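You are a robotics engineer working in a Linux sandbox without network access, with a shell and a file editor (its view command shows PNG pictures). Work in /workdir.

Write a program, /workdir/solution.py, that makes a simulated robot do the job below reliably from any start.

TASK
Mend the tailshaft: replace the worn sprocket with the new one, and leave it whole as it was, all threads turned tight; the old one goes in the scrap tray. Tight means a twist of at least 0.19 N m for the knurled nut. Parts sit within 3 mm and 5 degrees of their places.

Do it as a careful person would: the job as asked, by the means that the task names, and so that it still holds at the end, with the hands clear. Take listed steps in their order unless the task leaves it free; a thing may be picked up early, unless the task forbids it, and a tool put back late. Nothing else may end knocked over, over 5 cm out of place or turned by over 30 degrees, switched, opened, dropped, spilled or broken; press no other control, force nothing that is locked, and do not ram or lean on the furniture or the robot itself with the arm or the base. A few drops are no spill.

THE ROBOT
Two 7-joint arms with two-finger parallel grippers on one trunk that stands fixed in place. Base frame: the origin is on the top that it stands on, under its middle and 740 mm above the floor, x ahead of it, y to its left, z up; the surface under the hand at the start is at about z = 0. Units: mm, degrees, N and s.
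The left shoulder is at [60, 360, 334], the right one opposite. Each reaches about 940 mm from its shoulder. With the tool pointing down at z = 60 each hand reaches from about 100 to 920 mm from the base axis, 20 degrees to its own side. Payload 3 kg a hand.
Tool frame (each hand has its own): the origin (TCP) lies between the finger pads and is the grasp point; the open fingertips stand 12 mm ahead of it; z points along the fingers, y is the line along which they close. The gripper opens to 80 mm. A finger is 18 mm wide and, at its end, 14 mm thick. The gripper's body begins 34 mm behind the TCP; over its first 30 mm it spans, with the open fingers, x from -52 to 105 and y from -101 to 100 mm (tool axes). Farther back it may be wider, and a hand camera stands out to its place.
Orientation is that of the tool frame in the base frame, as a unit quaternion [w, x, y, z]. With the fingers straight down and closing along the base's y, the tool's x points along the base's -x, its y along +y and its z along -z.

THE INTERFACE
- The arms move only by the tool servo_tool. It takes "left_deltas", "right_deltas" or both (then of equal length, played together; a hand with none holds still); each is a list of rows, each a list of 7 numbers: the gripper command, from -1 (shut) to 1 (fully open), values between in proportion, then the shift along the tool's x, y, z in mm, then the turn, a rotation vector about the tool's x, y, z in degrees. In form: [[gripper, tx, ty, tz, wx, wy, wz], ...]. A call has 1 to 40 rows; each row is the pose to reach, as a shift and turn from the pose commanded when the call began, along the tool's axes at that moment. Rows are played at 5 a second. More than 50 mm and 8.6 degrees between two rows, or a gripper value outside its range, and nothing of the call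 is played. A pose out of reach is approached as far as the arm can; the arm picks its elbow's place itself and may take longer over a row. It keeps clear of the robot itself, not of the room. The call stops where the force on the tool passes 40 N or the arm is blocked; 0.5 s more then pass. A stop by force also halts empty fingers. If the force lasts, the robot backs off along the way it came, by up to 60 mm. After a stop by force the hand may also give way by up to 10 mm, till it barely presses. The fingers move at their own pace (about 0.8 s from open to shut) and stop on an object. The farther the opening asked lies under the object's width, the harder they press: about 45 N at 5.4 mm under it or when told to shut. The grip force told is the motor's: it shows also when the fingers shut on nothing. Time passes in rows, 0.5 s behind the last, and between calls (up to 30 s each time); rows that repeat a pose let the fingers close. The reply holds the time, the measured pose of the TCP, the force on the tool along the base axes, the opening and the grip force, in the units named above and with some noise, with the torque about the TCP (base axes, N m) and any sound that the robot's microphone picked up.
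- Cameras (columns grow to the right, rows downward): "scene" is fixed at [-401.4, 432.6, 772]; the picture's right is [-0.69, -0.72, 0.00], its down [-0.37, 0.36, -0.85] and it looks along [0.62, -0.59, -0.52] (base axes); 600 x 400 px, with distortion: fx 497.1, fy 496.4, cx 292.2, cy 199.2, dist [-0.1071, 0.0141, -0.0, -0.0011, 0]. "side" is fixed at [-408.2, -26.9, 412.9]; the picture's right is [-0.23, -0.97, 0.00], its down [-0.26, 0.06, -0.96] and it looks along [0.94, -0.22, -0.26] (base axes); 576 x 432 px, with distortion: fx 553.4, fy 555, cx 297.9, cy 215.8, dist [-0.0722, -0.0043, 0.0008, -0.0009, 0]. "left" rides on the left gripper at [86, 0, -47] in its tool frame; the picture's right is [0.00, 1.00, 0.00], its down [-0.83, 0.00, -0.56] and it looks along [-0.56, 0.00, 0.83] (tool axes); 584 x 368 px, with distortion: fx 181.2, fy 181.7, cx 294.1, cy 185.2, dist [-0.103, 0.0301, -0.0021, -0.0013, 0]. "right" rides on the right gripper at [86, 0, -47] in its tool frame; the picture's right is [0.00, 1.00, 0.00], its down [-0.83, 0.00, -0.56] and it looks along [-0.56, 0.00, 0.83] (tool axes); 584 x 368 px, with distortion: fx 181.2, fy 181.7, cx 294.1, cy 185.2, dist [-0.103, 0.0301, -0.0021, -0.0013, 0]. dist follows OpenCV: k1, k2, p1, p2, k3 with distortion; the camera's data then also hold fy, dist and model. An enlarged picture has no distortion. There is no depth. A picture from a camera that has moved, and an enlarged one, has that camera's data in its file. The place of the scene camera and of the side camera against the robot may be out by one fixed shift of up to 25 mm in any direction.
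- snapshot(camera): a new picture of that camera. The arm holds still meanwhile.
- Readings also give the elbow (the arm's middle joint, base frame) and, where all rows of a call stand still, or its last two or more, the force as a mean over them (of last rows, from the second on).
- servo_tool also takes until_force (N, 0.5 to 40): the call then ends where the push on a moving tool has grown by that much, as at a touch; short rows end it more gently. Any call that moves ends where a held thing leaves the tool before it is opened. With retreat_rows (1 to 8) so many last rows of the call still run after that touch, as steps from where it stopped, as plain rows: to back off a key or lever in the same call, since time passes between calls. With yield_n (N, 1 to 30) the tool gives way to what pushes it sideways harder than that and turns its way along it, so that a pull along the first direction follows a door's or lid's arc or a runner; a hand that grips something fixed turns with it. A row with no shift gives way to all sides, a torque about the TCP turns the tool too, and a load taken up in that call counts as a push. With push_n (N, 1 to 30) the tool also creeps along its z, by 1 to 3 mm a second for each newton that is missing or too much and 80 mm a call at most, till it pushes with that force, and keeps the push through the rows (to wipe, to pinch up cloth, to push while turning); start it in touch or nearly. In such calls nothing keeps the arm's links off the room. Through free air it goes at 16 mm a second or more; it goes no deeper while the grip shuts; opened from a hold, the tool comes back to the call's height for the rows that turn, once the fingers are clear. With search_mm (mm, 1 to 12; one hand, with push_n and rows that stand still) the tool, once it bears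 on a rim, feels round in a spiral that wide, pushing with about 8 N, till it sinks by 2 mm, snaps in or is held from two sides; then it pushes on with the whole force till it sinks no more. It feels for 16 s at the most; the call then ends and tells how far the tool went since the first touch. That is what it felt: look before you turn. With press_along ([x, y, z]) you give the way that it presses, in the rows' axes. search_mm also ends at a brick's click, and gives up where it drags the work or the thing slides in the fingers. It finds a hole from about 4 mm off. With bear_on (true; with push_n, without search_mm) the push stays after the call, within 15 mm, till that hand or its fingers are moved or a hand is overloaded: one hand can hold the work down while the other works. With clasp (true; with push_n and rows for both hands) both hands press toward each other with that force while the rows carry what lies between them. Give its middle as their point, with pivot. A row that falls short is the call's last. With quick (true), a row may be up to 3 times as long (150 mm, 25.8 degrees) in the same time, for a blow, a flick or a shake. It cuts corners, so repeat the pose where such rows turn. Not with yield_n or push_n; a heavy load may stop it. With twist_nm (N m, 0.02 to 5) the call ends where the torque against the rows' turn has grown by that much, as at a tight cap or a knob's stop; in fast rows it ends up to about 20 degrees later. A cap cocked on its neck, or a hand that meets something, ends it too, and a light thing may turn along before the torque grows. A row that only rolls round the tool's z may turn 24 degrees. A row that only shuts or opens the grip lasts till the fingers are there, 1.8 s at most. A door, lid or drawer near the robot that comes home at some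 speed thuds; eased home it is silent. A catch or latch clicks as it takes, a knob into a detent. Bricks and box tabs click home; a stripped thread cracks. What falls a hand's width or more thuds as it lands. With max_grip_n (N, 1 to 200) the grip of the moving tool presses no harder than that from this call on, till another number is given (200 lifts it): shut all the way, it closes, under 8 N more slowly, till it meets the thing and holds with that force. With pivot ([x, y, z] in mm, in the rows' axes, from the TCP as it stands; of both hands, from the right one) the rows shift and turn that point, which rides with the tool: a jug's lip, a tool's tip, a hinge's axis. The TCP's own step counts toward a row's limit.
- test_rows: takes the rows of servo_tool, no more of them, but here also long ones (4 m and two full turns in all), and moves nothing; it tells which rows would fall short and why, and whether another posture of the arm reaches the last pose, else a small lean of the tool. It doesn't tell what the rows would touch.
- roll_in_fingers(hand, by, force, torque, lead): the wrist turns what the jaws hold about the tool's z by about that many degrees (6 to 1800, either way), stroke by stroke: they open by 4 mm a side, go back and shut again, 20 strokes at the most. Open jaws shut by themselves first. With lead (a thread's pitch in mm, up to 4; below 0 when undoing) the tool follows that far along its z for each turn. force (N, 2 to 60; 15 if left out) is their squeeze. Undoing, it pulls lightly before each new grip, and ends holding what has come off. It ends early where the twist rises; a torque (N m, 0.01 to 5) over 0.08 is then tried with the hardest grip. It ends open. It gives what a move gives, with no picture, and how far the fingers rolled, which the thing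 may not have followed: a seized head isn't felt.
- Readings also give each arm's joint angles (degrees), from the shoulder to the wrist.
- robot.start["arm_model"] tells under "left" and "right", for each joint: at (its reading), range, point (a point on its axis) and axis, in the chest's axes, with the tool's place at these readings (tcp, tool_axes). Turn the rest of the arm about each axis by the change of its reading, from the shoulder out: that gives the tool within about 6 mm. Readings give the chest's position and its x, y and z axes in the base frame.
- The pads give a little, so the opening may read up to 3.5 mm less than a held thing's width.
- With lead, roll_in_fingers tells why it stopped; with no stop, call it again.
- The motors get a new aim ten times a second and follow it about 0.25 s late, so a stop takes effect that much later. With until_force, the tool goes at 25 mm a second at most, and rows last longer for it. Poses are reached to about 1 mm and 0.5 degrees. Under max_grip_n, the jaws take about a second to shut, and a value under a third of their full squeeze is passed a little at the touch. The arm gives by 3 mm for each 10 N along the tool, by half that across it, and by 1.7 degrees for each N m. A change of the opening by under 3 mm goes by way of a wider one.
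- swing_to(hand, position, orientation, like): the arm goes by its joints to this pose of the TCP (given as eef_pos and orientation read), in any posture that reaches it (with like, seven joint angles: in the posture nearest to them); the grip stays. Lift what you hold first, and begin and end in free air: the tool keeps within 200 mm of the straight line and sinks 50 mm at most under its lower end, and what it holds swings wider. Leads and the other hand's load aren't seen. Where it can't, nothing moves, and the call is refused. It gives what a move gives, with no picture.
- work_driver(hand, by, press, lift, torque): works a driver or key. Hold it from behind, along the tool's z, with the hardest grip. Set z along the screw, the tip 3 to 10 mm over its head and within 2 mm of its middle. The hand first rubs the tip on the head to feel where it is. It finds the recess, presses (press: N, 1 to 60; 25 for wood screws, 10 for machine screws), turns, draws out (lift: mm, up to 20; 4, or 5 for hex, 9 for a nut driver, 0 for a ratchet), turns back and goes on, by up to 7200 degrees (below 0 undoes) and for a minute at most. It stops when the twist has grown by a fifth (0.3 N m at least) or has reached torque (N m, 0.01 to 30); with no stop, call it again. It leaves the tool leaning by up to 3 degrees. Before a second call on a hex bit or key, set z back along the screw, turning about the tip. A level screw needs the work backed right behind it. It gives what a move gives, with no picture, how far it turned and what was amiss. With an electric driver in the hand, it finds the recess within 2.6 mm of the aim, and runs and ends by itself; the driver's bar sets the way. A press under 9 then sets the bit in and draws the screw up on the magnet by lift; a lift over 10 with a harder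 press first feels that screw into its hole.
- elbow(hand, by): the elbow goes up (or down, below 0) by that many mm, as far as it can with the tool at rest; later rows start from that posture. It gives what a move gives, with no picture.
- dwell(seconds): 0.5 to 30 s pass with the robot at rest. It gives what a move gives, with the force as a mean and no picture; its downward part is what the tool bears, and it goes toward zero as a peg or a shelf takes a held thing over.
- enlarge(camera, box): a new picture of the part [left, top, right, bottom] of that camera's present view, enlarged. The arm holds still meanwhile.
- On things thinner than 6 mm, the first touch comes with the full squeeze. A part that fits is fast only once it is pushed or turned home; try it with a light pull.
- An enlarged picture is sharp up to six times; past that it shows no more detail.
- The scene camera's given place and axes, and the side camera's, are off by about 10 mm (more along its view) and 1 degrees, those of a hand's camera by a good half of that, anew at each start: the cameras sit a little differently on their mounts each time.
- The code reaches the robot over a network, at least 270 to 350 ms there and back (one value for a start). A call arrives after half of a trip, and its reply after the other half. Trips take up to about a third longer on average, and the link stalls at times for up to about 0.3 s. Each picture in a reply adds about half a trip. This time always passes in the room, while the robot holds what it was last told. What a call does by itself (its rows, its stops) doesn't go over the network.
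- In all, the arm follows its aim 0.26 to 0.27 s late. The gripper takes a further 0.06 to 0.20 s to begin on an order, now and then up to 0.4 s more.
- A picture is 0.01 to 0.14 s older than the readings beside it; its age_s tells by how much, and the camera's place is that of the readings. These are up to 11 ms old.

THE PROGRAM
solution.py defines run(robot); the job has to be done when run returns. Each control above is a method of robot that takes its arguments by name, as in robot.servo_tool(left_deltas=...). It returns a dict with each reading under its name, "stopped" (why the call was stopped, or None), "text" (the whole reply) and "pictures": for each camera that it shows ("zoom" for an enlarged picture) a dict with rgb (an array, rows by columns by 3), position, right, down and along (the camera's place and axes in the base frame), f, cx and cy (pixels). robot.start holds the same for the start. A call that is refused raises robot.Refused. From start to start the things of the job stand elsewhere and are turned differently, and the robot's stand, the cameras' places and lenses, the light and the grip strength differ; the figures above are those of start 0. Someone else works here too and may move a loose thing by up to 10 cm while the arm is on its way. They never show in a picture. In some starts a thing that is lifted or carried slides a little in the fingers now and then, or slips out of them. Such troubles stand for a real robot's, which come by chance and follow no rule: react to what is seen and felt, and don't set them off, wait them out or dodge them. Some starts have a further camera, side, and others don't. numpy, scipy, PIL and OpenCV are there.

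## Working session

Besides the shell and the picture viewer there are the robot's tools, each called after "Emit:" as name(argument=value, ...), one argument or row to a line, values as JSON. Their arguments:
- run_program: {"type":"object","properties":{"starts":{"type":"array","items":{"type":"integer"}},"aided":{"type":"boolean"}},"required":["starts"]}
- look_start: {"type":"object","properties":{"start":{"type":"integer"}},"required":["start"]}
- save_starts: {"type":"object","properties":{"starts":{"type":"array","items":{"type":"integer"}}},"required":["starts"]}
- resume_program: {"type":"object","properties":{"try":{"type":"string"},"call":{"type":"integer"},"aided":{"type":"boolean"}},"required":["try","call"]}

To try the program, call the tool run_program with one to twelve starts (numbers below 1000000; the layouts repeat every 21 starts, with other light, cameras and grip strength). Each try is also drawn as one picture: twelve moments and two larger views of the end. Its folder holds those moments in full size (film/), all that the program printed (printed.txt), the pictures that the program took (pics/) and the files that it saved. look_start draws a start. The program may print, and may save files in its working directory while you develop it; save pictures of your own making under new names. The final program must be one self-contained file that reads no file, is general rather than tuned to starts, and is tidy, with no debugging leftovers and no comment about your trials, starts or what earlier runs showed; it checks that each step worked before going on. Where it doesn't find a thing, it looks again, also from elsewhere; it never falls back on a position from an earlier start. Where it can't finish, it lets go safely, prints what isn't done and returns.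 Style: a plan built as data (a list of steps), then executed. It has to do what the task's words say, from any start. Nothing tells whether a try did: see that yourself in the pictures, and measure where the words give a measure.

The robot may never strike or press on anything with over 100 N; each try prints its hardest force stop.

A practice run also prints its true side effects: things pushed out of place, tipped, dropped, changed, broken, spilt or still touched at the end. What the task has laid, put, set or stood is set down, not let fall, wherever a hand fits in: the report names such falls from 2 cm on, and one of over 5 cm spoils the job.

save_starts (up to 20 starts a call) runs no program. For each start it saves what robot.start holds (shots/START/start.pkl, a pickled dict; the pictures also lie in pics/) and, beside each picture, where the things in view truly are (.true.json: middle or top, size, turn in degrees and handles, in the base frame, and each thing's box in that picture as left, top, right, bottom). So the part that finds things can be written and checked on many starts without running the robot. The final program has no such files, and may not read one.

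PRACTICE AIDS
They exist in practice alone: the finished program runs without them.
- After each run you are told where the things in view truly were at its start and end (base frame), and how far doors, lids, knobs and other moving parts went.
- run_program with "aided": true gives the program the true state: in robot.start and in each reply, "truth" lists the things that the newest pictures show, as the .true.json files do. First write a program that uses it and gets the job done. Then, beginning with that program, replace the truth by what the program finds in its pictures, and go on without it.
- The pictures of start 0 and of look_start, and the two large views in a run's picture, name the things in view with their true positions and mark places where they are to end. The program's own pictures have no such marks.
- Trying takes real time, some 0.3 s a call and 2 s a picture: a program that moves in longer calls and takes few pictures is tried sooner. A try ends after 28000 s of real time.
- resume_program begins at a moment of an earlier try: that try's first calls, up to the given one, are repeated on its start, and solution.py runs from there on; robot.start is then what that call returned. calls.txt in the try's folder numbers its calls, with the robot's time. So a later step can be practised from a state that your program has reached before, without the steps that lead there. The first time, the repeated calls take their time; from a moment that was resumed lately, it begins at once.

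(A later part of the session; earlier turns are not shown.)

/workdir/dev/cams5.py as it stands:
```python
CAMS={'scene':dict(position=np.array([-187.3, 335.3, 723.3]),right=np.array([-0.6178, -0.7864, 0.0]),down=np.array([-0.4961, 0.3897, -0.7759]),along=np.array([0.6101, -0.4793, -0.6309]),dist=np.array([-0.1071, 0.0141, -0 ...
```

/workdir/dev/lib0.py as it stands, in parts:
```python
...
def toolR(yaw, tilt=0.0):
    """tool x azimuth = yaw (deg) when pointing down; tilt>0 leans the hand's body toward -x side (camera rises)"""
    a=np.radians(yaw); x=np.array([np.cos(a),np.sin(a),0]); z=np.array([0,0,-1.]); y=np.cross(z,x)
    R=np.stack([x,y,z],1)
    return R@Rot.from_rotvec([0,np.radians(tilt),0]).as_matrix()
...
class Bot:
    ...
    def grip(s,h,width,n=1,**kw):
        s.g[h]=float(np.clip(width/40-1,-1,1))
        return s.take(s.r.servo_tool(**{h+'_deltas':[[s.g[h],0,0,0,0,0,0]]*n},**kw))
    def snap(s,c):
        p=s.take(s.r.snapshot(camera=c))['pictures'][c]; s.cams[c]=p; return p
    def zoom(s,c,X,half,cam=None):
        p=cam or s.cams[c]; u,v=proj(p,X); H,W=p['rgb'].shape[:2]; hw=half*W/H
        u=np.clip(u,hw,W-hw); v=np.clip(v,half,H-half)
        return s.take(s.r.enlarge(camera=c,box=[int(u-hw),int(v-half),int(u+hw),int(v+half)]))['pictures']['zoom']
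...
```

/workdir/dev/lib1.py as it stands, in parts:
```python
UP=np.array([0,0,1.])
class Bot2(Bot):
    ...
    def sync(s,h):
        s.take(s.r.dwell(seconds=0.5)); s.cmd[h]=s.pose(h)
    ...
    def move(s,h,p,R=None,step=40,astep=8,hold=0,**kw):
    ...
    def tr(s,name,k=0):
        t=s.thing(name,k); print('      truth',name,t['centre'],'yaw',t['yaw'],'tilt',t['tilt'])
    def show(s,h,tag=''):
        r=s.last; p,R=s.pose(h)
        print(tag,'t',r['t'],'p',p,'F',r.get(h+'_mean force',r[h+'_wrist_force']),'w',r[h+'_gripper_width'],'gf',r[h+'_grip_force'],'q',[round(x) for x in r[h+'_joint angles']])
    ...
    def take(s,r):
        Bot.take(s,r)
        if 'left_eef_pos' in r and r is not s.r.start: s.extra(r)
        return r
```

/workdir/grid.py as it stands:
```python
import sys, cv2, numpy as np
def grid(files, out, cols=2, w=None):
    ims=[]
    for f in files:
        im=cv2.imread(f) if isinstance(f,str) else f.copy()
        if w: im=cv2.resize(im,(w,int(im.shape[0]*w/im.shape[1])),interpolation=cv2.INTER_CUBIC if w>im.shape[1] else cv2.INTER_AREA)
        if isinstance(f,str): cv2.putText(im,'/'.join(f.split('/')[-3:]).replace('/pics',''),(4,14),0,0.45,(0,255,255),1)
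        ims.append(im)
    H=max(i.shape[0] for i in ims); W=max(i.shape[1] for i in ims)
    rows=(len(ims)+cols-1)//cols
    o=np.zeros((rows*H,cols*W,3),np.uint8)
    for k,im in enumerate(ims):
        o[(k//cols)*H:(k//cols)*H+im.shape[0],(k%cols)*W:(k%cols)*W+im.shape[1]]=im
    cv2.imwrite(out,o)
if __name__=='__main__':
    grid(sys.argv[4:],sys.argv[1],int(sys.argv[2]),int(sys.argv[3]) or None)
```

View /workdir/runs/010_start5/film.png

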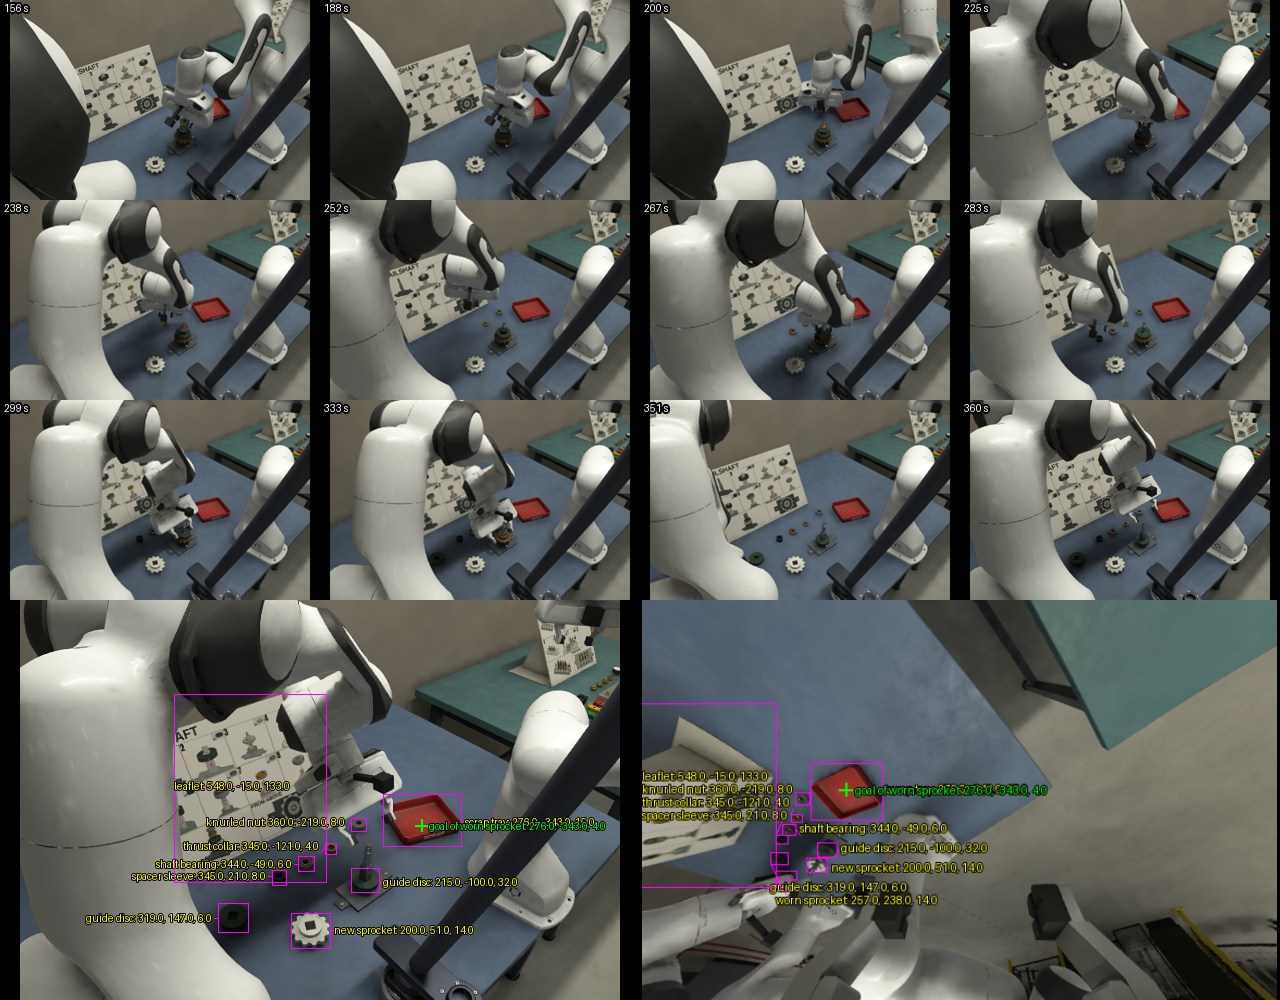

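```bash
cd /workdir/runs/010_start5/pics; python3 /workdir/grid.py /workdir/viz/a.png 4 438 034_zoom.png 045_left.png 046_zoom.png 055_zoom.png 062_zoom.png 071_zoom.png 079_zoom.png 088_zoom.png 093_left.png 094_zoom.png 102_left.png 103_zoom.png 112_zoom.png 116_zoom.png 119_zoom.png 124_left.png 125_zoom.png 133_left.png 134_zoom.png 138_zoom.png
```

```text
(no output)
```

View /workdir/viz/a.png

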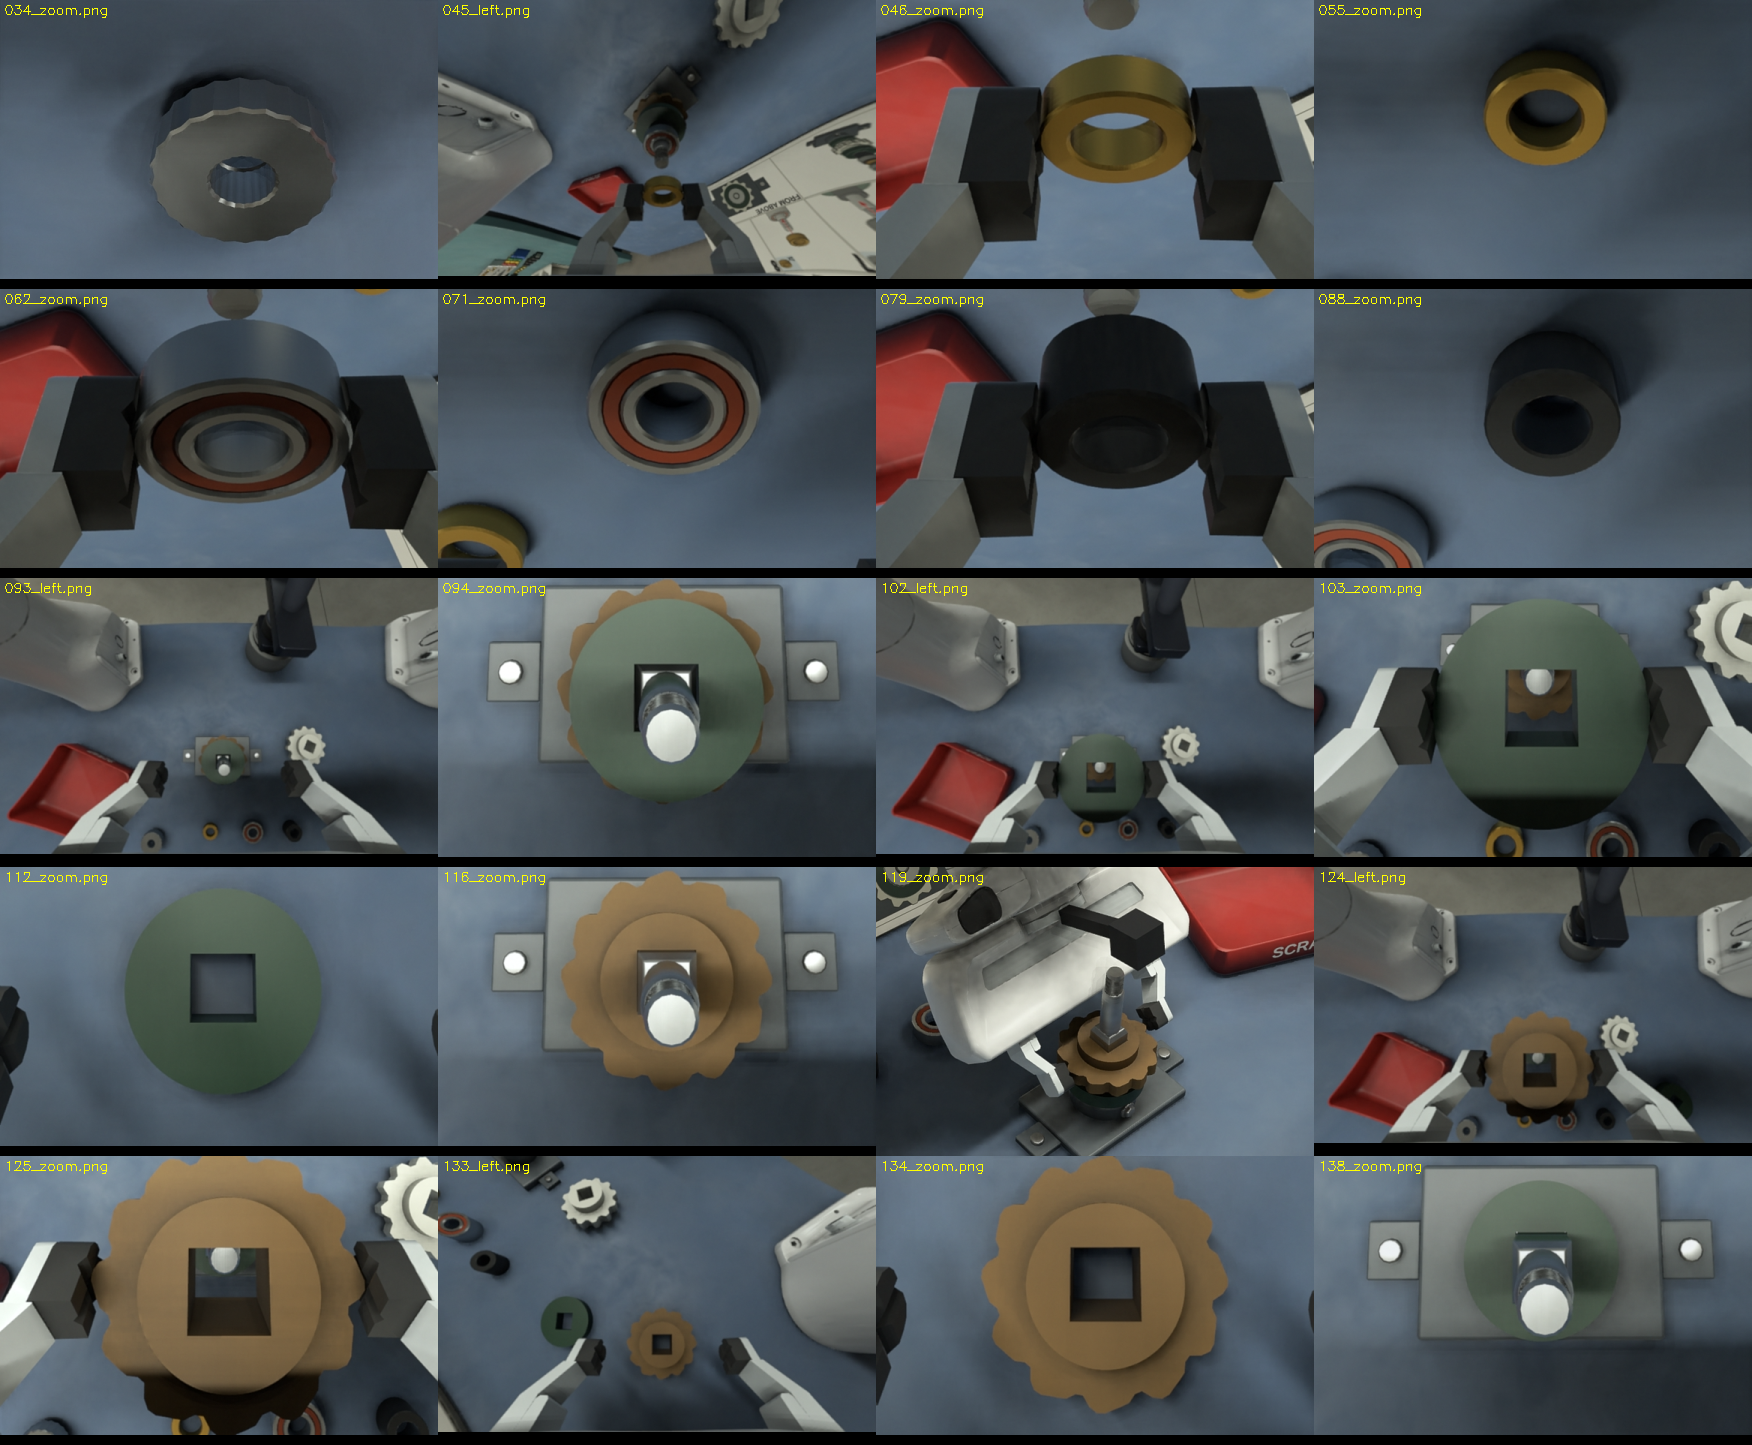

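```bash
cd /workdir
cat > dev/e6.py <<'EOF'
def run(robot):
    b=Bot2(robot); h='left'; b.cams=dict(CAMS)
    S=np.array([215.,-100.,0])
    b.snap(h)
    def fw(az): return np.array([np.cos(np.radians(az)),np.sin(np.radians(az)),0])
    def ext(r): pass
    def trial(name,az,tilt,P,zseat,offs,top):
        for dx,dy,da in offs:
            R=toolR(az+da,tilt); p=P+np.array([dx,dy,0])
            b.move(h,p+UP*top,R,hold=2)
            r=b.move(h,p+UP*(zseat-3),step=5,until_force=6); b.show(h,f'{name} off {dx,dy,da} seat {zseat}')
            b.move(h,p+UP*top,R,step=15)
    # new sprocket
    N=np.array([200,51,0.])-fw(153)*2.5
    b.move(h,N+UP*175,toolR(153,45)); b.move(h,N+UP*70,hold=2); b.snap(h); b.zoom(h,[200,51,28],50)
    b.move(h,N+UP*21.6,step=10,hold=2); b.grip(h,0,max_grip_n=30); b.show(h,'grip')
    b.move(h,N+UP*165); P=S-fw(180)*2.5; b.move(h,P+UP*165,toolR(180,45),hold=3); b.snap(h); b.zoom(h,S+UP*165,60); b.tr('new sprocket'); b.show(h)
    trial('spr',180,45,P,59.6,[(0,0,0),(1.2,0,0),(0,2,0),(-2,0,0),(0,0,4),(0,0,8)],160)
    b.snap(h); b.tr('new sprocket')
    R=toolR(180,45); p=P+np.array([-2,1.5,0]); b.move(h,p+UP*160,R,hold=1); b.move(h,p+UP*57,step=5,until_force=4); b.show(h,'rim')
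    dn=[float(x) for x in R.T@-UP]
    r=b.take(robot.servo_tool(left_deltas=[[-1,0,0,0,0,0,0]]*2,push_n=8,search_mm=4,press_along=dn)); print(r['stopped']); b.sync(h); b.show(h,'search')
    p=b.cmd[h][0]*[1,1,0]; b.move(h,p+UP*57,step=5,until_force=5); b.show(h,'after search')
    if b.cmd[h][0][2]>63:
        r=b.take(robot.servo_tool(left_deltas=[[-1,0,0,0,0,0,0]]*2,push_n=8,search_mm=4,press_along=dn)); print(r['stopped']); b.sync(h); b.show(h,'search')
    b.snap(h); b.tr('new sprocket')
    if b.cmd[h][0][2]>63: b.move(h,P+UP*160); b.move(h,P+UP*57,R,step=5,until_force=5)
    b.grip(h,80); b.move(h,P+UP*175,R,hold=1); b.snap(h); b.zoom(h,S+UP*100,40); b.tr('new sprocket')
    # disc
    N=np.array([319,147,0.])-fw(225)*2.5
    b.move(h,N+UP*175,toolR(225,45)); b.move(h,N+UP*16.5,step=20,hold=2); b.grip(h,0,max_grip_n=30); b.show(h,'grip')
    b.move(h,N+UP*165); b.move(h,P+UP*160,toolR(180,45),hold=3); b.snap(h); b.zoom(h,S+UP*160,60); b.tr('guide disc'); b.show(h)
    trial('disc',180,45,P,82.3,[(0,0,0),(0,1.5,0),(0,0,5)],155)
    R=toolR(180,45); p=P+np.array([1.5,1.5,0]); b.move(h,p+UP*155,R,hold=1)
    r=b.move(h,p+UP*80,step=4,yield_n=1,until_force=8); b.show(h,'yield')
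    b.snap(h); b.tr('guide disc')
    b.move(h,P+UP*160); b.move(h,P+UP*80,R,step=5,until_force=5)
    b.grip(h,80); b.move(h,P+UP*175,R,hold=1); b.snap(h); b.zoom(h,S+UP*100,40); b.tr('guide disc')
    b.move(h,[345,21,175],toolR(135))
EOF
cat dev/lib0.py dev/lib1.py dev/kin0.py dev/cams5.py dev/e6.py > solution.py
```

```text
(no output)
```

Emit:
resume_program(
  try="runs/010_start5",
  call=120,
  aided=true,
)

```text
start 5: the program ran to its end; ended at 498 s after 79 calls; force stops 0; side effects: none; picture: runs/011_start5/film.png
truly, at the start (base frame, mm): guide disc middle [215.0, -100.0, 32.0], turned -90.0 degrees; new sprocket middle [200.0, 51.0, 14.0], turned -117.0 degrees; guide disc middle [215.0, -100.0, 72.0], turned -90.0 degrees; spacer sleeve middle [215.0, -100.0, 86.0], turned -90.0 degrees; shaft bearing middle [215.0, -100.0, 100.0], turned -90.0 degrees; thrust collar middle [215.0, -100.0, 110.0], turned -90.0 degrees; knurled nut middle [215.0, -100.0, 122.0], turned -90.0 degrees; worn sprocket middle [215.0, -100.0, 52.0], turned -90.0 degrees; scrap tray top [276.0, -343.0, 4.0], turned -110.0 degrees; leaflet middle [548.0, -15.0, 133.0], turned -92.0 degrees; scrap tray middle [276.0, -343.0, 15.0], turned -110.0 degrees
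truly, at the end (base frame, mm): guide disc middle [215.0, -100.0, 32.0], turned -90.0 degrees; new sprocket middle [215.0, -100.0, 52.0], turned -90.0 degrees; guide disc middle [269.0, 128.0, 6.0], turned -45.0 degrees; spacer sleeve middle [345.0, 21.0, 8.0], turned -92.0 degrees; shaft bearing middle [344.0, -49.0, 6.0], turned -90.0 degrees; thrust collar middle [345.0, -121.0, 4.0], turned -90.0 degrees; knurled nut middle [360.0, -219.0, 8.0], turned 140.0 degrees; worn sprocket middle [257.0, 238.0, 14.0], turned -45.0 degrees; scrap tray top [276.0, -343.0, 4.0], turned -110.0 degrees; leaflet middle [548.0, -15.0, 133.0], turned -92.0 degrees; scrap tray middle [276.0, -343.0, 15.0], turned -110.0 degrees
 along as the tool got
   at t 467.5 p [ 218.  -100.9  145.3] F [0.1, -0.3, 0.1] w 0.0 gf 24.0 q [44, 21, 15, 123, 35, 67, 36]
disc off (0, 0, 0) seat 82.3 t 468.8 p [ 217.1 -100.2  145.3] F [0.31, 0.08, 0.24] w 0.0 gf 24.9 q [44, 21, 15, 123, 35, 67, 36]
    | stopped in row 4 (left hand): the force on the tool changed by as much as was asked; the commanded pose now lies on the row's line, as far along as the tool got
   stopped: stopped in row 4 (left hand): the force on the tool changed by as much as was asked; the commanded pose now lies on the row's line, as far along as the tool got
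   at t 473.2 p [218.1 -98.9 145.2] F [1.6, -0.2, 1.2] w 0.0 gf 24.4 q [44, 21, 16, 124, 35, 67, 36]
disc off (0, 1.5, 0) seat 82.3 t 474.6 p [217.1 -98.2 145.4] F [0.4, 0.16, 0.01] w 0.0 gf 24.8 q [44, 21, 16, 124, 35, 67, 36]
    | stopped in row 4 (left hand): the force on the tool changed by as much as was asked; the commanded pose now lies on the row's line, as far along as the tool got
   stopped: stopped in row 4 (left hand): the force on the tool changed by as much as was asked; the commanded pose now lies on the row's line, as far along as the tool got
   at t 479.0 p [217.8 -99.8 145.2] F [-0.2, 0.7, 0.4] w 0.0 gf 24.6 q [43, 20, 16, 126, 39, 64, 38]
disc off (0, 0, 5) seat 82.3 t 480.4 p [217.7 -99.8 145.2] F [0.11, -0.03, 0.41] w 0.0 gf 25.3 q [43, 20, 16, 126, 39, 64, 38]
    | stopped in row 4 (left hand): the force on the tool changed by as much as was asked; the commanded pose now lies on the row's line, as far along as the tool got
   stopped: stopped in row 4 (left hand): the force on the tool changed by as much as was asked; the commanded pose now lies on the row's line, as far along as the tool got
   at t 484.5 p [220.  -99.  145.4] F [1.0, 0.1, 1.1] w 0.0 gf 24.0 q [43, 21, 16, 123, 35, 67, 36]
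yield t 485.8 p [219.8 -99.  145.4] F [0.72, -0.22, 0.54] w 0.0 gf 25.1 q [43, 21, 16, 124, 35, 67, 36]
      truth guide disc [215.0, -100.0, 32.0] yaw -90.0 tilt 0
    | stopped in row 5 (left hand): the force on the tool changed by as much as was asked; the commanded pose now lies on the row's line, as far along as the tool got
   stopped: stopped in row 5 (left hand): the force on the tool changed by as much as was asked; the commanded pose now lies on the row's line, as far along as the tool got
   at t 489.3 p [217.2 -99.6 145.4] F [0.6, 0.0, 1.4] w 0.0 gf 24.7 q [43, 21, 16, 124, 35, 67, 36]
      truth guide disc [215.0, -100.0, 32.0] yaw -90.0 tilt 0
```

```bash
cd /workdir; grep -v "changed by as much\|^   at" runs/011_start5/printed.txt | cut -c1-260
```

```text
grip t 369.6 p [202.   49.3  22.2] F [0.0, 0.2, -0.01] w 69.2 gf 32.2 q [51, 27, 5, 137, 21, 58, 11]
      truth new sprocket [215.0, -100.0, 156.0] yaw -90.0 tilt 0
 t 373.6 p [217.4 -99.6 164. ] F [-0.06, -0.96, -0.7] w 69.2 gf 31.6 q [50, 18, 9, 123, 37, 70, 36]
spr off (0, 0, 0) seat 59.6 t 381.3 p [ 216.2 -101.2   97.3] F [0.08, 0.29, -0.33] w 69.2 gf 31.9 q [52, 26, 7, 122, 39, 64, 32]
spr off (1.2, 0, 0) seat 59.6 t 391.4 p [217.5 -99.9  60.2] F [-3.21, 0.72, 1.34] w 69.2 gf 32.1 q [51, 32, 8, 121, 39, 61, 30]
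spr off (0, 2, 0) seat 59.6 t 400.4 p [218.1 -99.1  96.4] F [-0.85, -1.9, 0.15] w 69.2 gf 32.2 q [50, 26, 9, 123, 38, 63, 32]
spr off (-2, 0, 0) seat 59.6 t 410.5 p [216.9 -99.7  60.1] F [1.52, -1.87, -0.53] w 69.2 gf 31.6 q [49, 31, 10, 122, 38, 60, 30]
spr off (0, 0, 4) seat 59.6 t 419.7 p [ 217. -100.   96.] F [-0.96, -2.07, 0.67] w 69.2 gf 31.5 q [48, 26, 12, 124, 40, 61, 34]
spr off (0, 0, 8) seat 59.6 t 428.4 p [217.1 -99.5  97.2] F [-0.9, -2.25, 0.61] w 69.2 gf 32.2 q [46, 25, 13, 126, 43, 58, 34]
      truth new sprocket [216.0, -101.0, 151.0] yaw -82.0 tilt 0
rim t 437.6 p [216.2 -98.8  96.5] F [1.86, -2.28, 0.08] w 69.2 gf 32.5 q [46, 27, 13, 123, 36, 62, 33]
    | the left tool went since the first touch: [0.6, -0.8, -35.6]
    | stopped in row 2 (left hand): it sank and bears again, or is held from two sides; the commanded pose is now the measured one
stopped in row 2 (left hand): it sank and bears again, or is held from two sides; the commanded pose is now the measured one
search t 444.4 p [217.1 -99.9  60.5] F [0.07, 0.09, 0.82] w 69.2 gf 31.9 q [46, 32, 13, 121, 36, 60, 32]
after search t 447.0 p [ 217.2 -100.    60.5] F [0.38, -0.11, 0.54] w 69.2 gf 31.9 q [46, 32, 13, 121, 36, 60, 32]
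      truth new sprocket [215.0, -100.0, 52.0] yaw -90.0 tilt 1
      truth new sprocket [215.0, -100.0, 52.0] yaw -90.0 tilt 0
grip t 458.8 p [320.8 148.5  16.5] F [-0.18, 0.0, -0.15] w 0.0 gf 24.3 q [26, 23, -1, 148, 62, 49, 11]
      truth guide disc [215.0, -100.0, 32.0] yaw -90.0 tilt 0
 t 463.4 p [ 217.  -100.2  158.7] F [0.02, -0.81, -0.03] w 0.0 gf 24.4 q [44, 19, 15, 124, 35, 68, 37]
disc off (0, 0, 0) seat 82.3 t 468.8 p [ 217.1 -100.2  145.3] F [0.31, 0.08, 0.24] w 0.0 gf 24.9 q [44, 21, 15, 123, 35, 67, 36]
disc off (0, 1.5, 0) seat 82.3 t 474.6 p [217.1 -98.2 145.4] F [0.4, 0.16, 0.01] w 0.0 gf 24.8 q [44, 21, 16, 124, 35, 67, 36]
disc off (0, 0, 5) seat 82.3 t 480.4 p [217.7 -99.8 145.2] F [0.11, -0.03, 0.41] w 0.0 gf 25.3 q [43, 20, 16, 126, 39, 64, 38]
yield t 485.8 p [219.8 -99.  145.4] F [0.72, -0.22, 0.54] w 0.0 gf 25.1 q [43, 21, 16, 124, 35, 67, 36]
      truth guide disc [215.0, -100.0, 32.0] yaw -90.0 tilt 0
      truth guide disc [215.0, -100.0, 32.0] yaw -90.0 tilt 0
```

```bash
cd /workdir/runs/011_start5; ls . film pics | head -80; cat calls.txt | sed -n '120,200p' | tr '\n' ';'; cd pics;  python3 /workdir/grid.py /workdir/viz/a.png 4 438 $(ls *.png | head -16)
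```

```text
.:
calls.txt
film
film.png
pics
printed.txt
solution.py

film:
00_156s.png
01_200s.png
02_213s.png
03_238s.png
04_267s.png
05_299s.png
06_316s.png
07_351s.png
08_390s.png
09_436s.png
10_460s.png
11_498s.png

pics:
139_zoom.json
139_zoom.png
140_left.json
140_left.png
143_left.json
143_left.png
144_zoom.json
144_zoom.png
150_left.json
150_left.png
151_zoom.json
151_zoom.png
178_left.json
178_left.png
187_left.json
187_left.png
190_left.json
190_left.png
191_zoom.json
191_zoom.png
198_left.json
198_left.png
199_zoom.json
199_zoom.png
216_left.json
216_left.png
222_left.json
222_left.png
223_zoom.json
223_zoom.png
120 360.0 s enlarge;121 360.5 s snapshot;122 362.4 s servo_tool;123 364.3 s servo_tool;124 364.7 s snapshot;125 365.2 s enlarge;126 367.6 s servo_tool;127 369.6 s servo_tool;128 371.3 s servo_tool;129 373.6 s servo_tool;130 374.0 s snapshot;131 374.5 s enlarge;132 376.1 s servo_tool;133 380.0 s servo_tool;134 381.3 s dwell;135 383.2 s servo_tool;136 384.7 s servo_tool;137 390.0 s servo_tool;138 391.4 s dwell;139 393.7 s servo_tool;140 395.2 s servo_tool;141 399.1 s servo_tool;142 400.4 s dwell;143 402.3 s servo_tool;144 403.8 s servo_tool;145 409.2 s servo_tool;146 410.5 s dwell;147 412.9 s servo_tool;148 414.4 s servo_tool;149 418.3 s servo_tool;150 419.7 s dwell;151 421.6 s servo_tool;152 423.1 s servo_tool;153 427.1 s servo_tool;154 428.4 s dwell;155 430.3 s servo_tool;156 430.6 s snapshot;157 432.3 s servo_tool;158 436.2 s servo_tool;159 437.6 s dwell;160 443.0 s servo_tool;161 444.4 s dwell;162 445.7 s servo_tool;163 447.0 s dwell;164 447.4 s snapshot;165 448.8 s servo_tool;166 450.5 s servo_tool;167 451.1 s snapshot;168 451.6 s enlarge;169 454.1 s servo_tool;170 457.0 s servo_tool;171 458.8 s servo_tool;172 460.5 s servo_tool;173 463.4 s servo_tool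;174 463.7 s snapshot;175 464.2 s enlarge;176 465.8 s servo_tool;177 467.5 s servo_tool;178 468.8 s dwell;179 469.9 s servo_tool;180 471.4 s servo_tool;181 473.2 s servo_tool;182 474.6 s dwell;183 475.6 s servo_tool;184 477.2 s servo_tool;185 479.0 s servo_tool;186 480.4 s dwell;187 481.5 s servo_tool;188 482.8 s servo_tool;189 484.5 s servo_tool;190 485.8 s dwell;191 486.2 s snapshot;192 487.4 s servo_tool;193 489.3 s servo_tool;194 490.7 s dwell;195 492.6 s servo_tool;196 493.8 s servo_tool;197 494.2 s snapshot;198 494.7 s enlarge;199 497.4 s servo_tool;
```

View /workdir/viz/a.png

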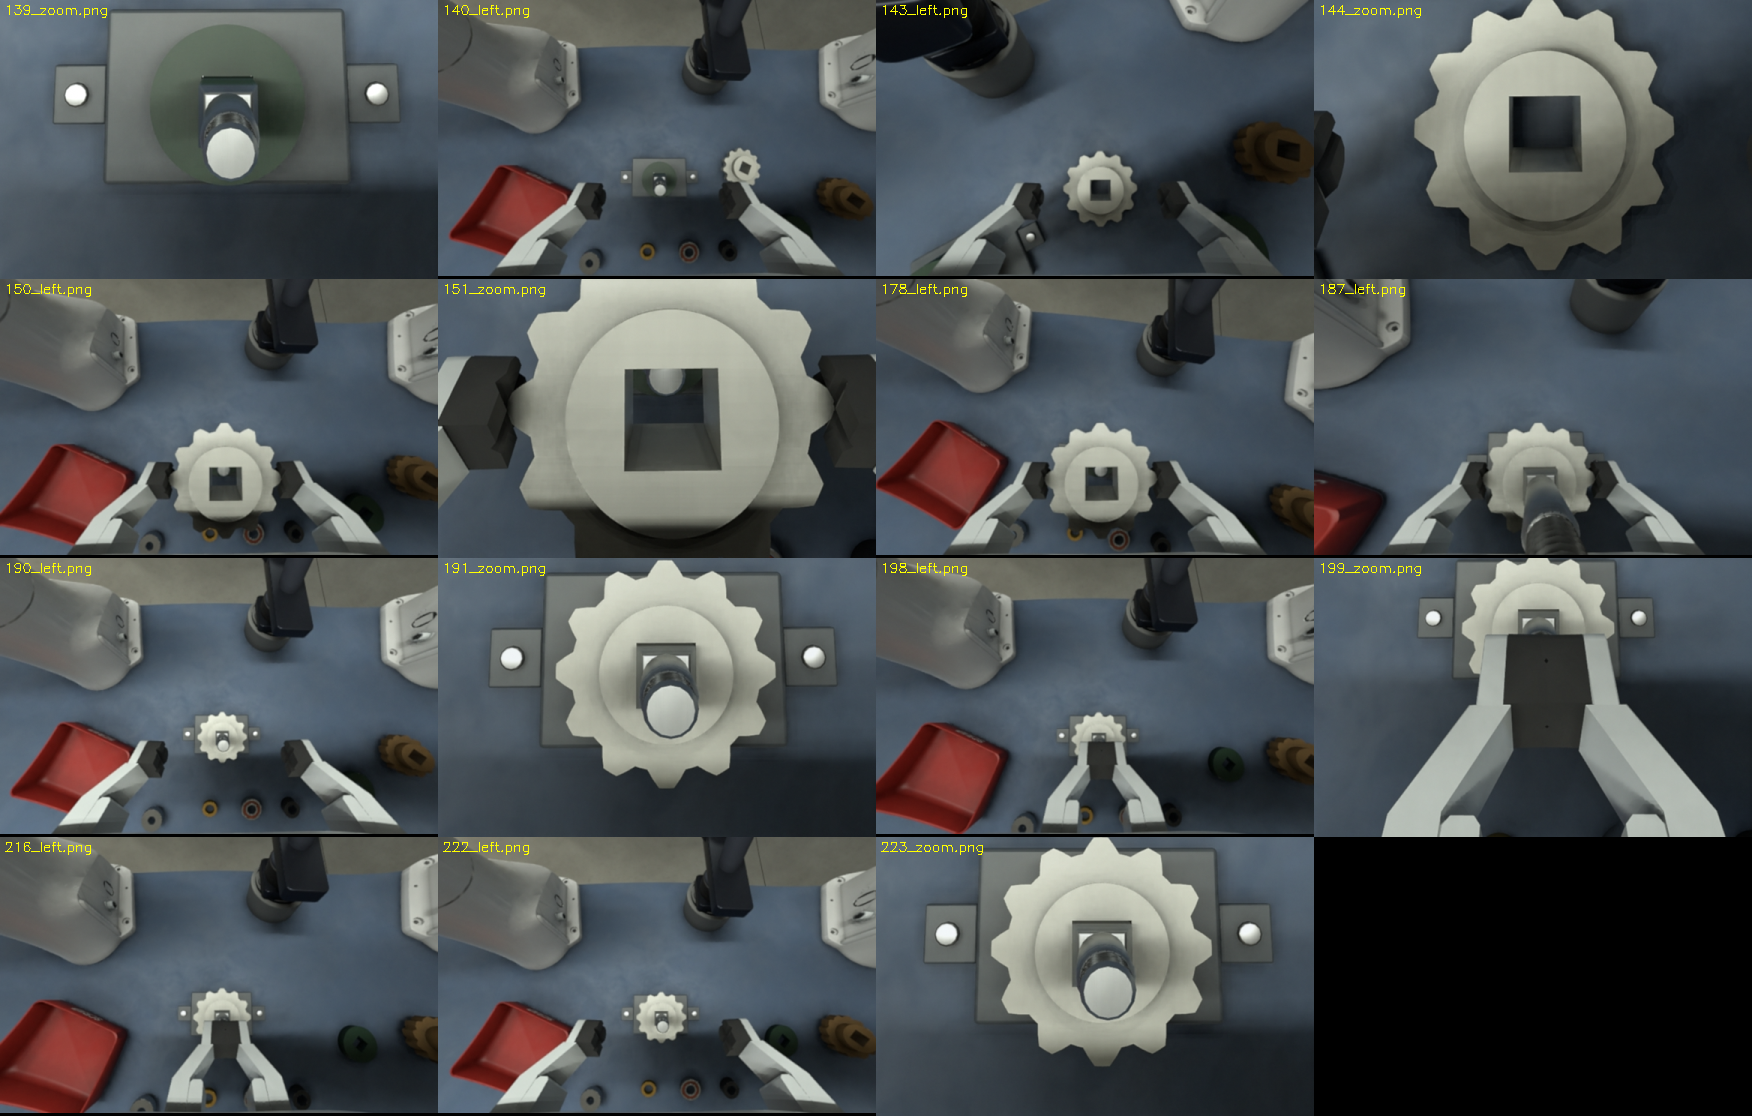

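```bash
cd /workdir
cat > dev/e7.py <<'EOF'
def run(robot):
    b=Bot2(robot); h='left'; b.cams=dict(CAMS)
    S=np.array([215.,-100.,0])
    b.snap(h)
    def fw(az): return np.array([np.cos(np.radians(az)),np.sin(np.radians(az)),0])
    def where(name):
        b.snap(h); ts=[t for t in b.truth if t['name']==name and 'centre' in t and t['centre'][2]<30]; print('   where',name,[t['centre'] for t in ts]); return np.array([*ts[0]['centre'][:2],0.])
    def trial(name,az,tilt,P,zseat,offs,top):
        for dx,dy,da in offs:
            R=toolR(az+da,tilt); p=P+np.array([dx,dy,0])
            b.move(h,p+UP*top,R,hold=2)
            r=b.move(h,p+UP*(zseat-3),step=4,until_force=5); b.show(h,f'{name} off {dx,dy,da} seat {zseat}')
            b.move(h,b.cmd[h][0]*[1,1,0]+UP*top,R,step=15)
    def search(R,n=8,mm=4):
        dn=[float(x) for x in R.T@-UP]
        r=b.take(robot.servo_tool(left_deltas=[[-1,0,0,0,0,0,0]]*2,push_n=n,search_mm=mm,press_along=dn)); b.sync(h); b.show(h,'search')
    def insert(name,R,p,top,seat):
        b.move(h,p+UP*top,R,hold=1)
        for k in range(4):
            b.move(h,b.cmd[h][0]*[1,1,0]+UP*(seat-3),step=4,until_force=4); b.show(h,name+' rim')
            if b.cmd[h][0][2]<seat+1.5: break
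            search(R)
            if b.cmd[h][0][2]<seat+1.5: break
        b.snap(h); b.tr(name)
    P=S-fw(180)*2.5
    N=where('guide disc')-fw(225)*2.5
    b.move(h,N+UP*175,toolR(225,45)); b.move(h,N+UP*70,hold=1); N=where('guide disc')-fw(225)*2.5; b.move(h,N+UP*70);  b.move(h,N+UP*16.5,step=20,hold=2); b.grip(h,0,max_grip_n=30); b.show(h,'grip')
    b.move(h,N+UP*165); b.move(h,P+UP*160,toolR(180,45),hold=3); b.snap(h); b.zoom(h,S+UP*160,60); b.tr('guide disc'); b.show(h)
    R=toolR(180,45); p=P+np.array([1.5,1.5,0]); b.move(h,p+UP*155,R,hold=1)
    r=b.move(h,p+UP*80,step=4,yield_n=1,until_force=8); b.show(h,'yield')
    b.move(h,b.cmd[h][0]*[1,1,0]+UP*155)
    insert('guide disc',toolR(183,45),p,155,82.3)
    b.grip(h,80); b.move(h,P+UP*175,R,hold=1); b.snap(h); b.zoom(h,S+UP*100,40); b.tr('guide disc')
    R=toolR(135)
    for name,dz,w,seat,spot in (('spacer sleeve',20.5,28,78,(345,21)),('shaft bearing',13.8,35,94,(344,-49)),('thrust collar',13.6,26,106,(345,-121)),('knurled nut',13.5,36,127,(360,-219))):
        b.g[h]=(w+20)/40-1
        b.move(h,[*spot,175],R); b.move(h,[*spot,70],hold=1); N=where(name); b.move(h,N+UP*70); b.move(h,N+UP*dz,step=15,hold=2); b.grip(h,0,max_grip_n=20); b.show(h,'grip')
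        b.move(h,N+UP*165); b.move(h,S+UP*(dz+138),hold=3); b.snap(h); b.zoom(h,S+UP*140,45); b.tr(name)
        if name=='knurled nut': break
        if name=='shaft bearing': trial(name,135,0,S,seat+dz,[(0,0,0),(1,0,0),(0,-1,0)],dz+136)
        insert(name,R,S+np.array([1.5,-2,0])*(1 if name=='spacer sleeve' else 0.6),dz+136,seat+dz)
        b.grip(h,w+20); b.move(h,S+UP*175,R,hold=1); b.snap(h); b.zoom(h,S+UP*100,30); b.tr(name)
    b.move(h,S+UP*130,step=3,until_force=3); b.show(h,'nut touch'); b.snap(h); b.tr('knurled nut')
EOF
cat dev/lib0.py dev/lib1.py dev/kin0.py dev/cams5.py dev/e7.py > solution.py
```

```text
(no output)
```

Emit:
resume_program(
  try="runs/011_start5",
  call=198,
  aided=true,
)

```text
start 5: the program ran to its end; ended at 720 s after 123 calls; force stops 0; side effects: ts nut is still touched; picture: runs/012_start5/film.png
truly, at the start (base frame, mm): guide disc middle [215.0, -100.0, 32.0], turned -90.0 degrees; new sprocket middle [200.0, 51.0, 14.0], turned -117.0 degrees; guide disc middle [215.0, -100.0, 72.0], turned -90.0 degrees; spacer sleeve middle [215.0, -100.0, 86.0], turned -90.0 degrees; shaft bearing middle [215.0, -100.0, 100.0], turned -90.0 degrees; thrust collar middle [215.0, -100.0, 110.0], turned -90.0 degrees; knurled nut middle [215.0, -100.0, 122.0], turned -90.0 degrees; worn sprocket middle [215.0, -100.0, 52.0], turned -90.0 degrees; scrap tray top [276.0, -343.0, 4.0], turned -110.0 degrees; leaflet middle [548.0, -15.0, 133.0], turned -92.0 degrees; scrap tray middle [276.0, -343.0, 15.0], turned -110.0 degrees
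truly, at the end (base frame, mm): guide disc middle [215.0, -100.0, 32.0], turned -90.0 degrees; new sprocket middle [215.0, -100.0, 52.0], turned -90.0 degrees; guide disc middle [215.0, -100.0, 72.0], turned -90.0 degrees; spacer sleeve middle [215.0, -100.0, 86.0], turned -92.0 degrees; shaft bearing middle [215.0, -100.0, 100.0], turned -90.0 degrees; thrust collar middle [215.0, -100.0, 110.0], turned -90.0 degrees; knurled nut middle [215.0, -100.0, 138.0], turned 143.0 degrees; worn sprocket middle [257.0, 238.0, 14.0], turned -45.0 degrees; scrap tray top [276.0, -343.0, 4.0], turned -110.0 degrees; scrap tray middle [276.0, -343.0, 15.0], turned -110.0 degrees; leaflet middle [548.0, -15.0, 133.0], turned -92.0 degrees
 29, 33]
    | the left tool went since the first touch: [-1.3, 0.2, 0.1]
    | stopped in row 2 (left hand): it sank and bears again, or is held from two sides; the commanded pose is now the measured one
search t 662.5 p [ 214.5 -100.3  108.2] F [0.74, 0.16, 0.37] w 33.8 gf 19.1 q [45, 15, 24, 140, -14, 26, 36]
      truth shaft bearing [214.0, -100.0, 100.0] yaw -90.0 tilt 0
      truth shaft bearing [214.0, -100.0, 100.0] yaw -90.0 tilt 0
   where thrust collar [[345.0, -121.0, 4.0]]
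grip t 675.9 p [ 343.9 -121.3   14.4] F [-0.15, 0.09, 0.02] w 25.3 gf 18.4 q [43, 36, 14, 122, -21, 24, 29]
      truth thrust collar [216.0, -101.0, 143.0] yaw -90.0 tilt 0
    | stopped in row 4 (left hand): the force on the tool changed by as much as was asked; the commanded pose now lies on the row's line, as far along as the tool got
   stopped: stopped in row 4 (left hand): the force on the tool changed by as much as was asked; the commanded pose now lies on the row's line, as far along as the tool got
   at t 683.9 p [ 216.1 -101.1  144.2] F [0.9, -0.1, 0.0] w 25.3 gf 18.3 q [42, 9, 28, 140, -8, 32, 32]
thrust collar rim t 685.2 p [ 215.3 -101.8  144. ] F [0.07, 0.19, -0.09] w 25.3 gf 17.9 q [42, 10, 28, 140, -8, 32, 32]
    | the left tool went since the first touch: [-1.5, 0.9, -4.5]
    | stopped in row 2 (left hand): it sank and bears again, or is held from two sides; the commanded pose is now the measured one
search t 695.5 p [ 214.  -100.   120.4] F [1.48, -0.02, 0.9] w 25.3 gf 18.5 q [44, 13, 26, 140, -13, 28, 36]
      truth thrust collar [214.0, -100.0, 110.0] yaw -90.0 tilt 0
      truth thrust collar [215.0, -100.0, 110.0] yaw -90.0 tilt 0
   where knurled nut [[360.0, -219.0, 8.0]]
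grip t 710.6 p [ 359.1 -218.8   13.2] F [-0.06, -0.05, 0.08] w 35.5 gf 19.5 q [47, 47, 16, 100, -21, 35, 31]
      truth knurled nut [215.0, -101.0, 146.0] yaw 140.0 tilt 0
    | stopped in row 5 (left hand): the force on the tool changed by as much as was asked; the commanded pose now lies on the row's line, as far along as the tool got
   stopped: stopped in row 5 (left hand): the force on the tool changed by as much as was asked; the commanded pose now lies on the row's line, as far along as the tool got
   at t 717.6 p [215.2 -99.5 143.2] F [0.1, -0.6, -0.9] w 35.4 gf 18.6 q [42, 9, 28, 140, -9, 32, 32]
nut touch t 718.9 p [215.3 -99.6 143.3] F [-0.09, 0.01, -0.76] w 35.4 gf 18.9 q [42, 9, 28, 140, -9, 32, 32]
      truth knurled nut [215.0, -100.0, 138.0] yaw 143.0 tilt 3
```

```bash
cd /workdir; grep -v "changed by as much\|^   at" runs/012_start5/printed.txt | cut -c1-260; tail -3 runs/012_start5/calls.txt
```

```text
   where guide disc [[269.0, 128.0, 6.0]]
   where guide disc [[269.0, 128.0, 6.0]]
grip t 505.3 p [272.8 129.3  19. ] F [0.16, -0.01, 0.11] w 54.4 gf 31.9 q [26, 21, 5, 154, 70, 45, 8]
      truth guide disc [214.0, -100.0, 150.0] yaw -90.0 tilt 0
 t 509.7 p [ 217.5 -100.4  163.2] F [-0.03, -0.56, -0.07] w 54.4 gf 32.0 q [43, 19, 16, 123, 35, 69, 37]
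yield t 518.1 p [218.9 -99.7  85. ] F [-0.33, -0.05, 0.92] w 54.4 gf 31.8 q [44, 29, 16, 122, 35, 61, 33]
guide disc rim t 526.4 p [219.  -99.7  93.3] F [-0.08, -1.22, -0.17] w 54.4 gf 32.1 q [43, 27, 16, 124, 37, 60, 34]
    | the left tool went since the first touch: [0.1, -0.2, -7.4]
    | stopped in row 2 (left hand): it sank and bears again, or is held from two sides; the commanded pose is now the measured one
search t 531.7 p [ 218.8 -100.    85.1] F [0.12, 0.16, 0.33] w 54.4 gf 32.0 q [43, 29, 16, 122, 35, 61, 34]
guide disc rim t 534.4 p [ 218.9 -100.2   85.1] F [0.19, -0.08, 0.64] w 54.4 gf 31.6 q [43, 29, 16, 122, 35, 61, 34]
    | the left tool went since the first touch: [-0.7, 0.6, 0.1]
    | stopped in row 2 (left hand): it sank and bears again, or is held from two sides; the commanded pose is now the measured one
search t 542.4 p [218.2 -99.7  84.9] F [0.39, -0.57, 0.52] w 54.4 gf 32.1 q [43, 29, 17, 122, 34, 61, 33]
guide disc rim t 545.0 p [218.3 -99.7  84.9] F [-0.04, 0.0, 0.47] w 54.4 gf 32.1 q [43, 29, 17, 122, 34, 61, 33]
    | the left tool went since the first touch: [-0.1, 0.3, 0.2]
    | stopped in row 2 (left hand): it sank and bears again, or is held from two sides; the commanded pose is now the measured one
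search t 552.6 p [218.3 -99.6  85. ] F [0.01, -1.31, 0.4] w 54.4 gf 32.2 q [43, 29, 17, 123, 34, 60, 33]
guide disc rim t 555.2 p [218.4 -99.6  85. ] F [0.16, -0.26, 0.5] w 54.4 gf 32.2 q [43, 29, 17, 123, 34, 60, 33]
    | the left tool went since the first touch: [0.0, -0.9, -0.1]
search t 574.1 p [ 218.4 -100.4   84.7] F [-0.82, 6.28, 10.72] w 54.4 gf 31.8 q [42, 29, 18, 122, 34, 61, 34]
      truth guide disc [215.0, -100.0, 72.0] yaw -90.0 tilt 0
      truth guide disc [215.0, -100.0, 72.0] yaw -90.0 tilt 0
   where spacer sleeve [[345.0, 21.0, 8.0]]
grip t 588.7 p [344.9  19.6  17.4] F [0.05, -0.13, 0.06] w 27.5 gf 19.2 q [41, 25, 6, 145, -13, 10, 15]
      truth spacer sleeve [214.0, -100.0, 148.0] yaw -92.0 tilt 0
spacer sleeve rim t 598.2 p [ 216.6 -102.6  147.4] F [0.19, 0.01, -0.05] w 27.5 gf 18.3 q [46, 9, 25, 140, -7, 32, 32]
    | the left tool went since the first touch: [-1.0, 1.2, -32.1]
    | stopped in row 2 (left hand): it sank and bears again, or is held from two sides; the commanded pose is now the measured one
search t 606.3 p [ 215.4 -100.8   96.3] F [0.42, 0.05, -0.01] w 27.5 gf 18.8 q [48, 16, 21, 140, -16, 25, 38]
      truth spacer sleeve [215.0, -100.0, 87.0] yaw -92.0 tilt 4
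      truth spacer sleeve [215.0, -100.0, 86.0] yaw -92.0 tilt 0
   where shaft bearing [[344.0, -49.0, 6.0]]
grip t 619.8 p [344.  -49.5  14.3] F [-0.06, 0.03, 0.05] w 33.8 gf 18.3 q [42, 30, 10, 134, -18, 17, 24]
      truth shaft bearing [216.0, -100.0, 144.0] yaw -90.0 tilt 0
shaft bearing off (0, 0, 0) seat 107.8 t 631.2 p [ 215.4 -100.5  108.2] F [-0.05, -0.25, 0.5] w 33.8 gf 19.3 q [46, 15, 24, 140, -14, 27, 36]
shaft bearing off (1, 0, 0) seat 107.8 t 639.0 p [ 215.8 -100.1  108.3] F [0.03, -0.15, 0.75] w 33.8 gf 19.2 q [45, 15, 24, 140, -14, 27, 36]
shaft bearing off (0, -1, 0) seat 107.8 t 646.8 p [ 215.  -100.8  108.3] F [-0.09, -0.3, 0.35] w 33.8 gf 19.1 q [45, 15, 24, 140, -14, 27, 36]
shaft bearing rim t 653.4 p [ 216.4 -100.3  127.3] F [-0.01, 0.27, -0.4] w 33.8 gf 19.0 q [44, 12, 26, 140, -10, 29, 33]
    | the left tool went since the first touch: [-1.3, 0.2, 0.1]
    | stopped in row 2 (left hand): it sank and bears again, or is held from two sides; the commanded pose is now the measured one
search t 662.5 p [ 214.5 -100.3  108.2] F [0.74, 0.16, 0.37] w 33.8 gf 19.1 q [45, 15, 24, 140, -14, 26, 36]
      truth shaft bearing [214.0, -100.0, 100.0] yaw -90.0 tilt 0
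      truth shaft bearing [214.0, -100.0, 100.0] yaw -90.0 tilt 0
   where thrust collar [[345.0, -121.0, 4.0]]
grip t 675.9 p [ 343.9 -121.3   14.4] F [-0.15, 0.09, 0.02] w 25.3 gf 18.4 q [43, 36, 14, 122, -21, 24, 29]
      truth thrust collar [216.0, -101.0, 143.0] yaw -90.0 tilt 0
thrust collar rim t 685.2 p [ 215.3 -101.8  144. ] F [0.07, 0.19, -0.09] w 25.3 gf 17.9 q [42, 10, 28, 140, -8, 32, 32]
    | the left tool went since the first touch: [-1.5, 0.9, -4.5]
    | stopped in row 2 (left hand): it sank and bears again, or is held from two sides; the commanded pose is now the measured one
search t 695.5 p [ 214.  -100.   120.4] F [1.48, -0.02, 0.9] w 25.3 gf 18.5 q [44, 13, 26, 140, -13, 28, 36]
      truth thrust collar [214.0, -100.0, 110.0] yaw -90.0 tilt 0
      truth thrust collar [215.0, -100.0, 110.0] yaw -90.0 tilt 0
   where knurled nut [[360.0, -219.0, 8.0]]
grip t 710.6 p [ 359.1 -218.8   13.2] F [-0.06, -0.05, 0.08] w 35.5 gf 19.5 q [47, 47, 16, 100, -21, 35, 31]
      truth knurled nut [215.0, -101.0, 146.0] yaw 140.0 tilt 0
nut touch t 718.9 p [215.3 -99.6 143.3] F [-0.09, 0.01, -0.76] w 35.4 gf 18.9 q [42, 9, 28, 140, -9, 32, 32]
      truth knurled nut [215.0, -100.0, 138.0] yaw 143.0 tilt 3
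319 717.6 s servo_tool
320 718.9 s dwell
321 719.3 s snapshot
```

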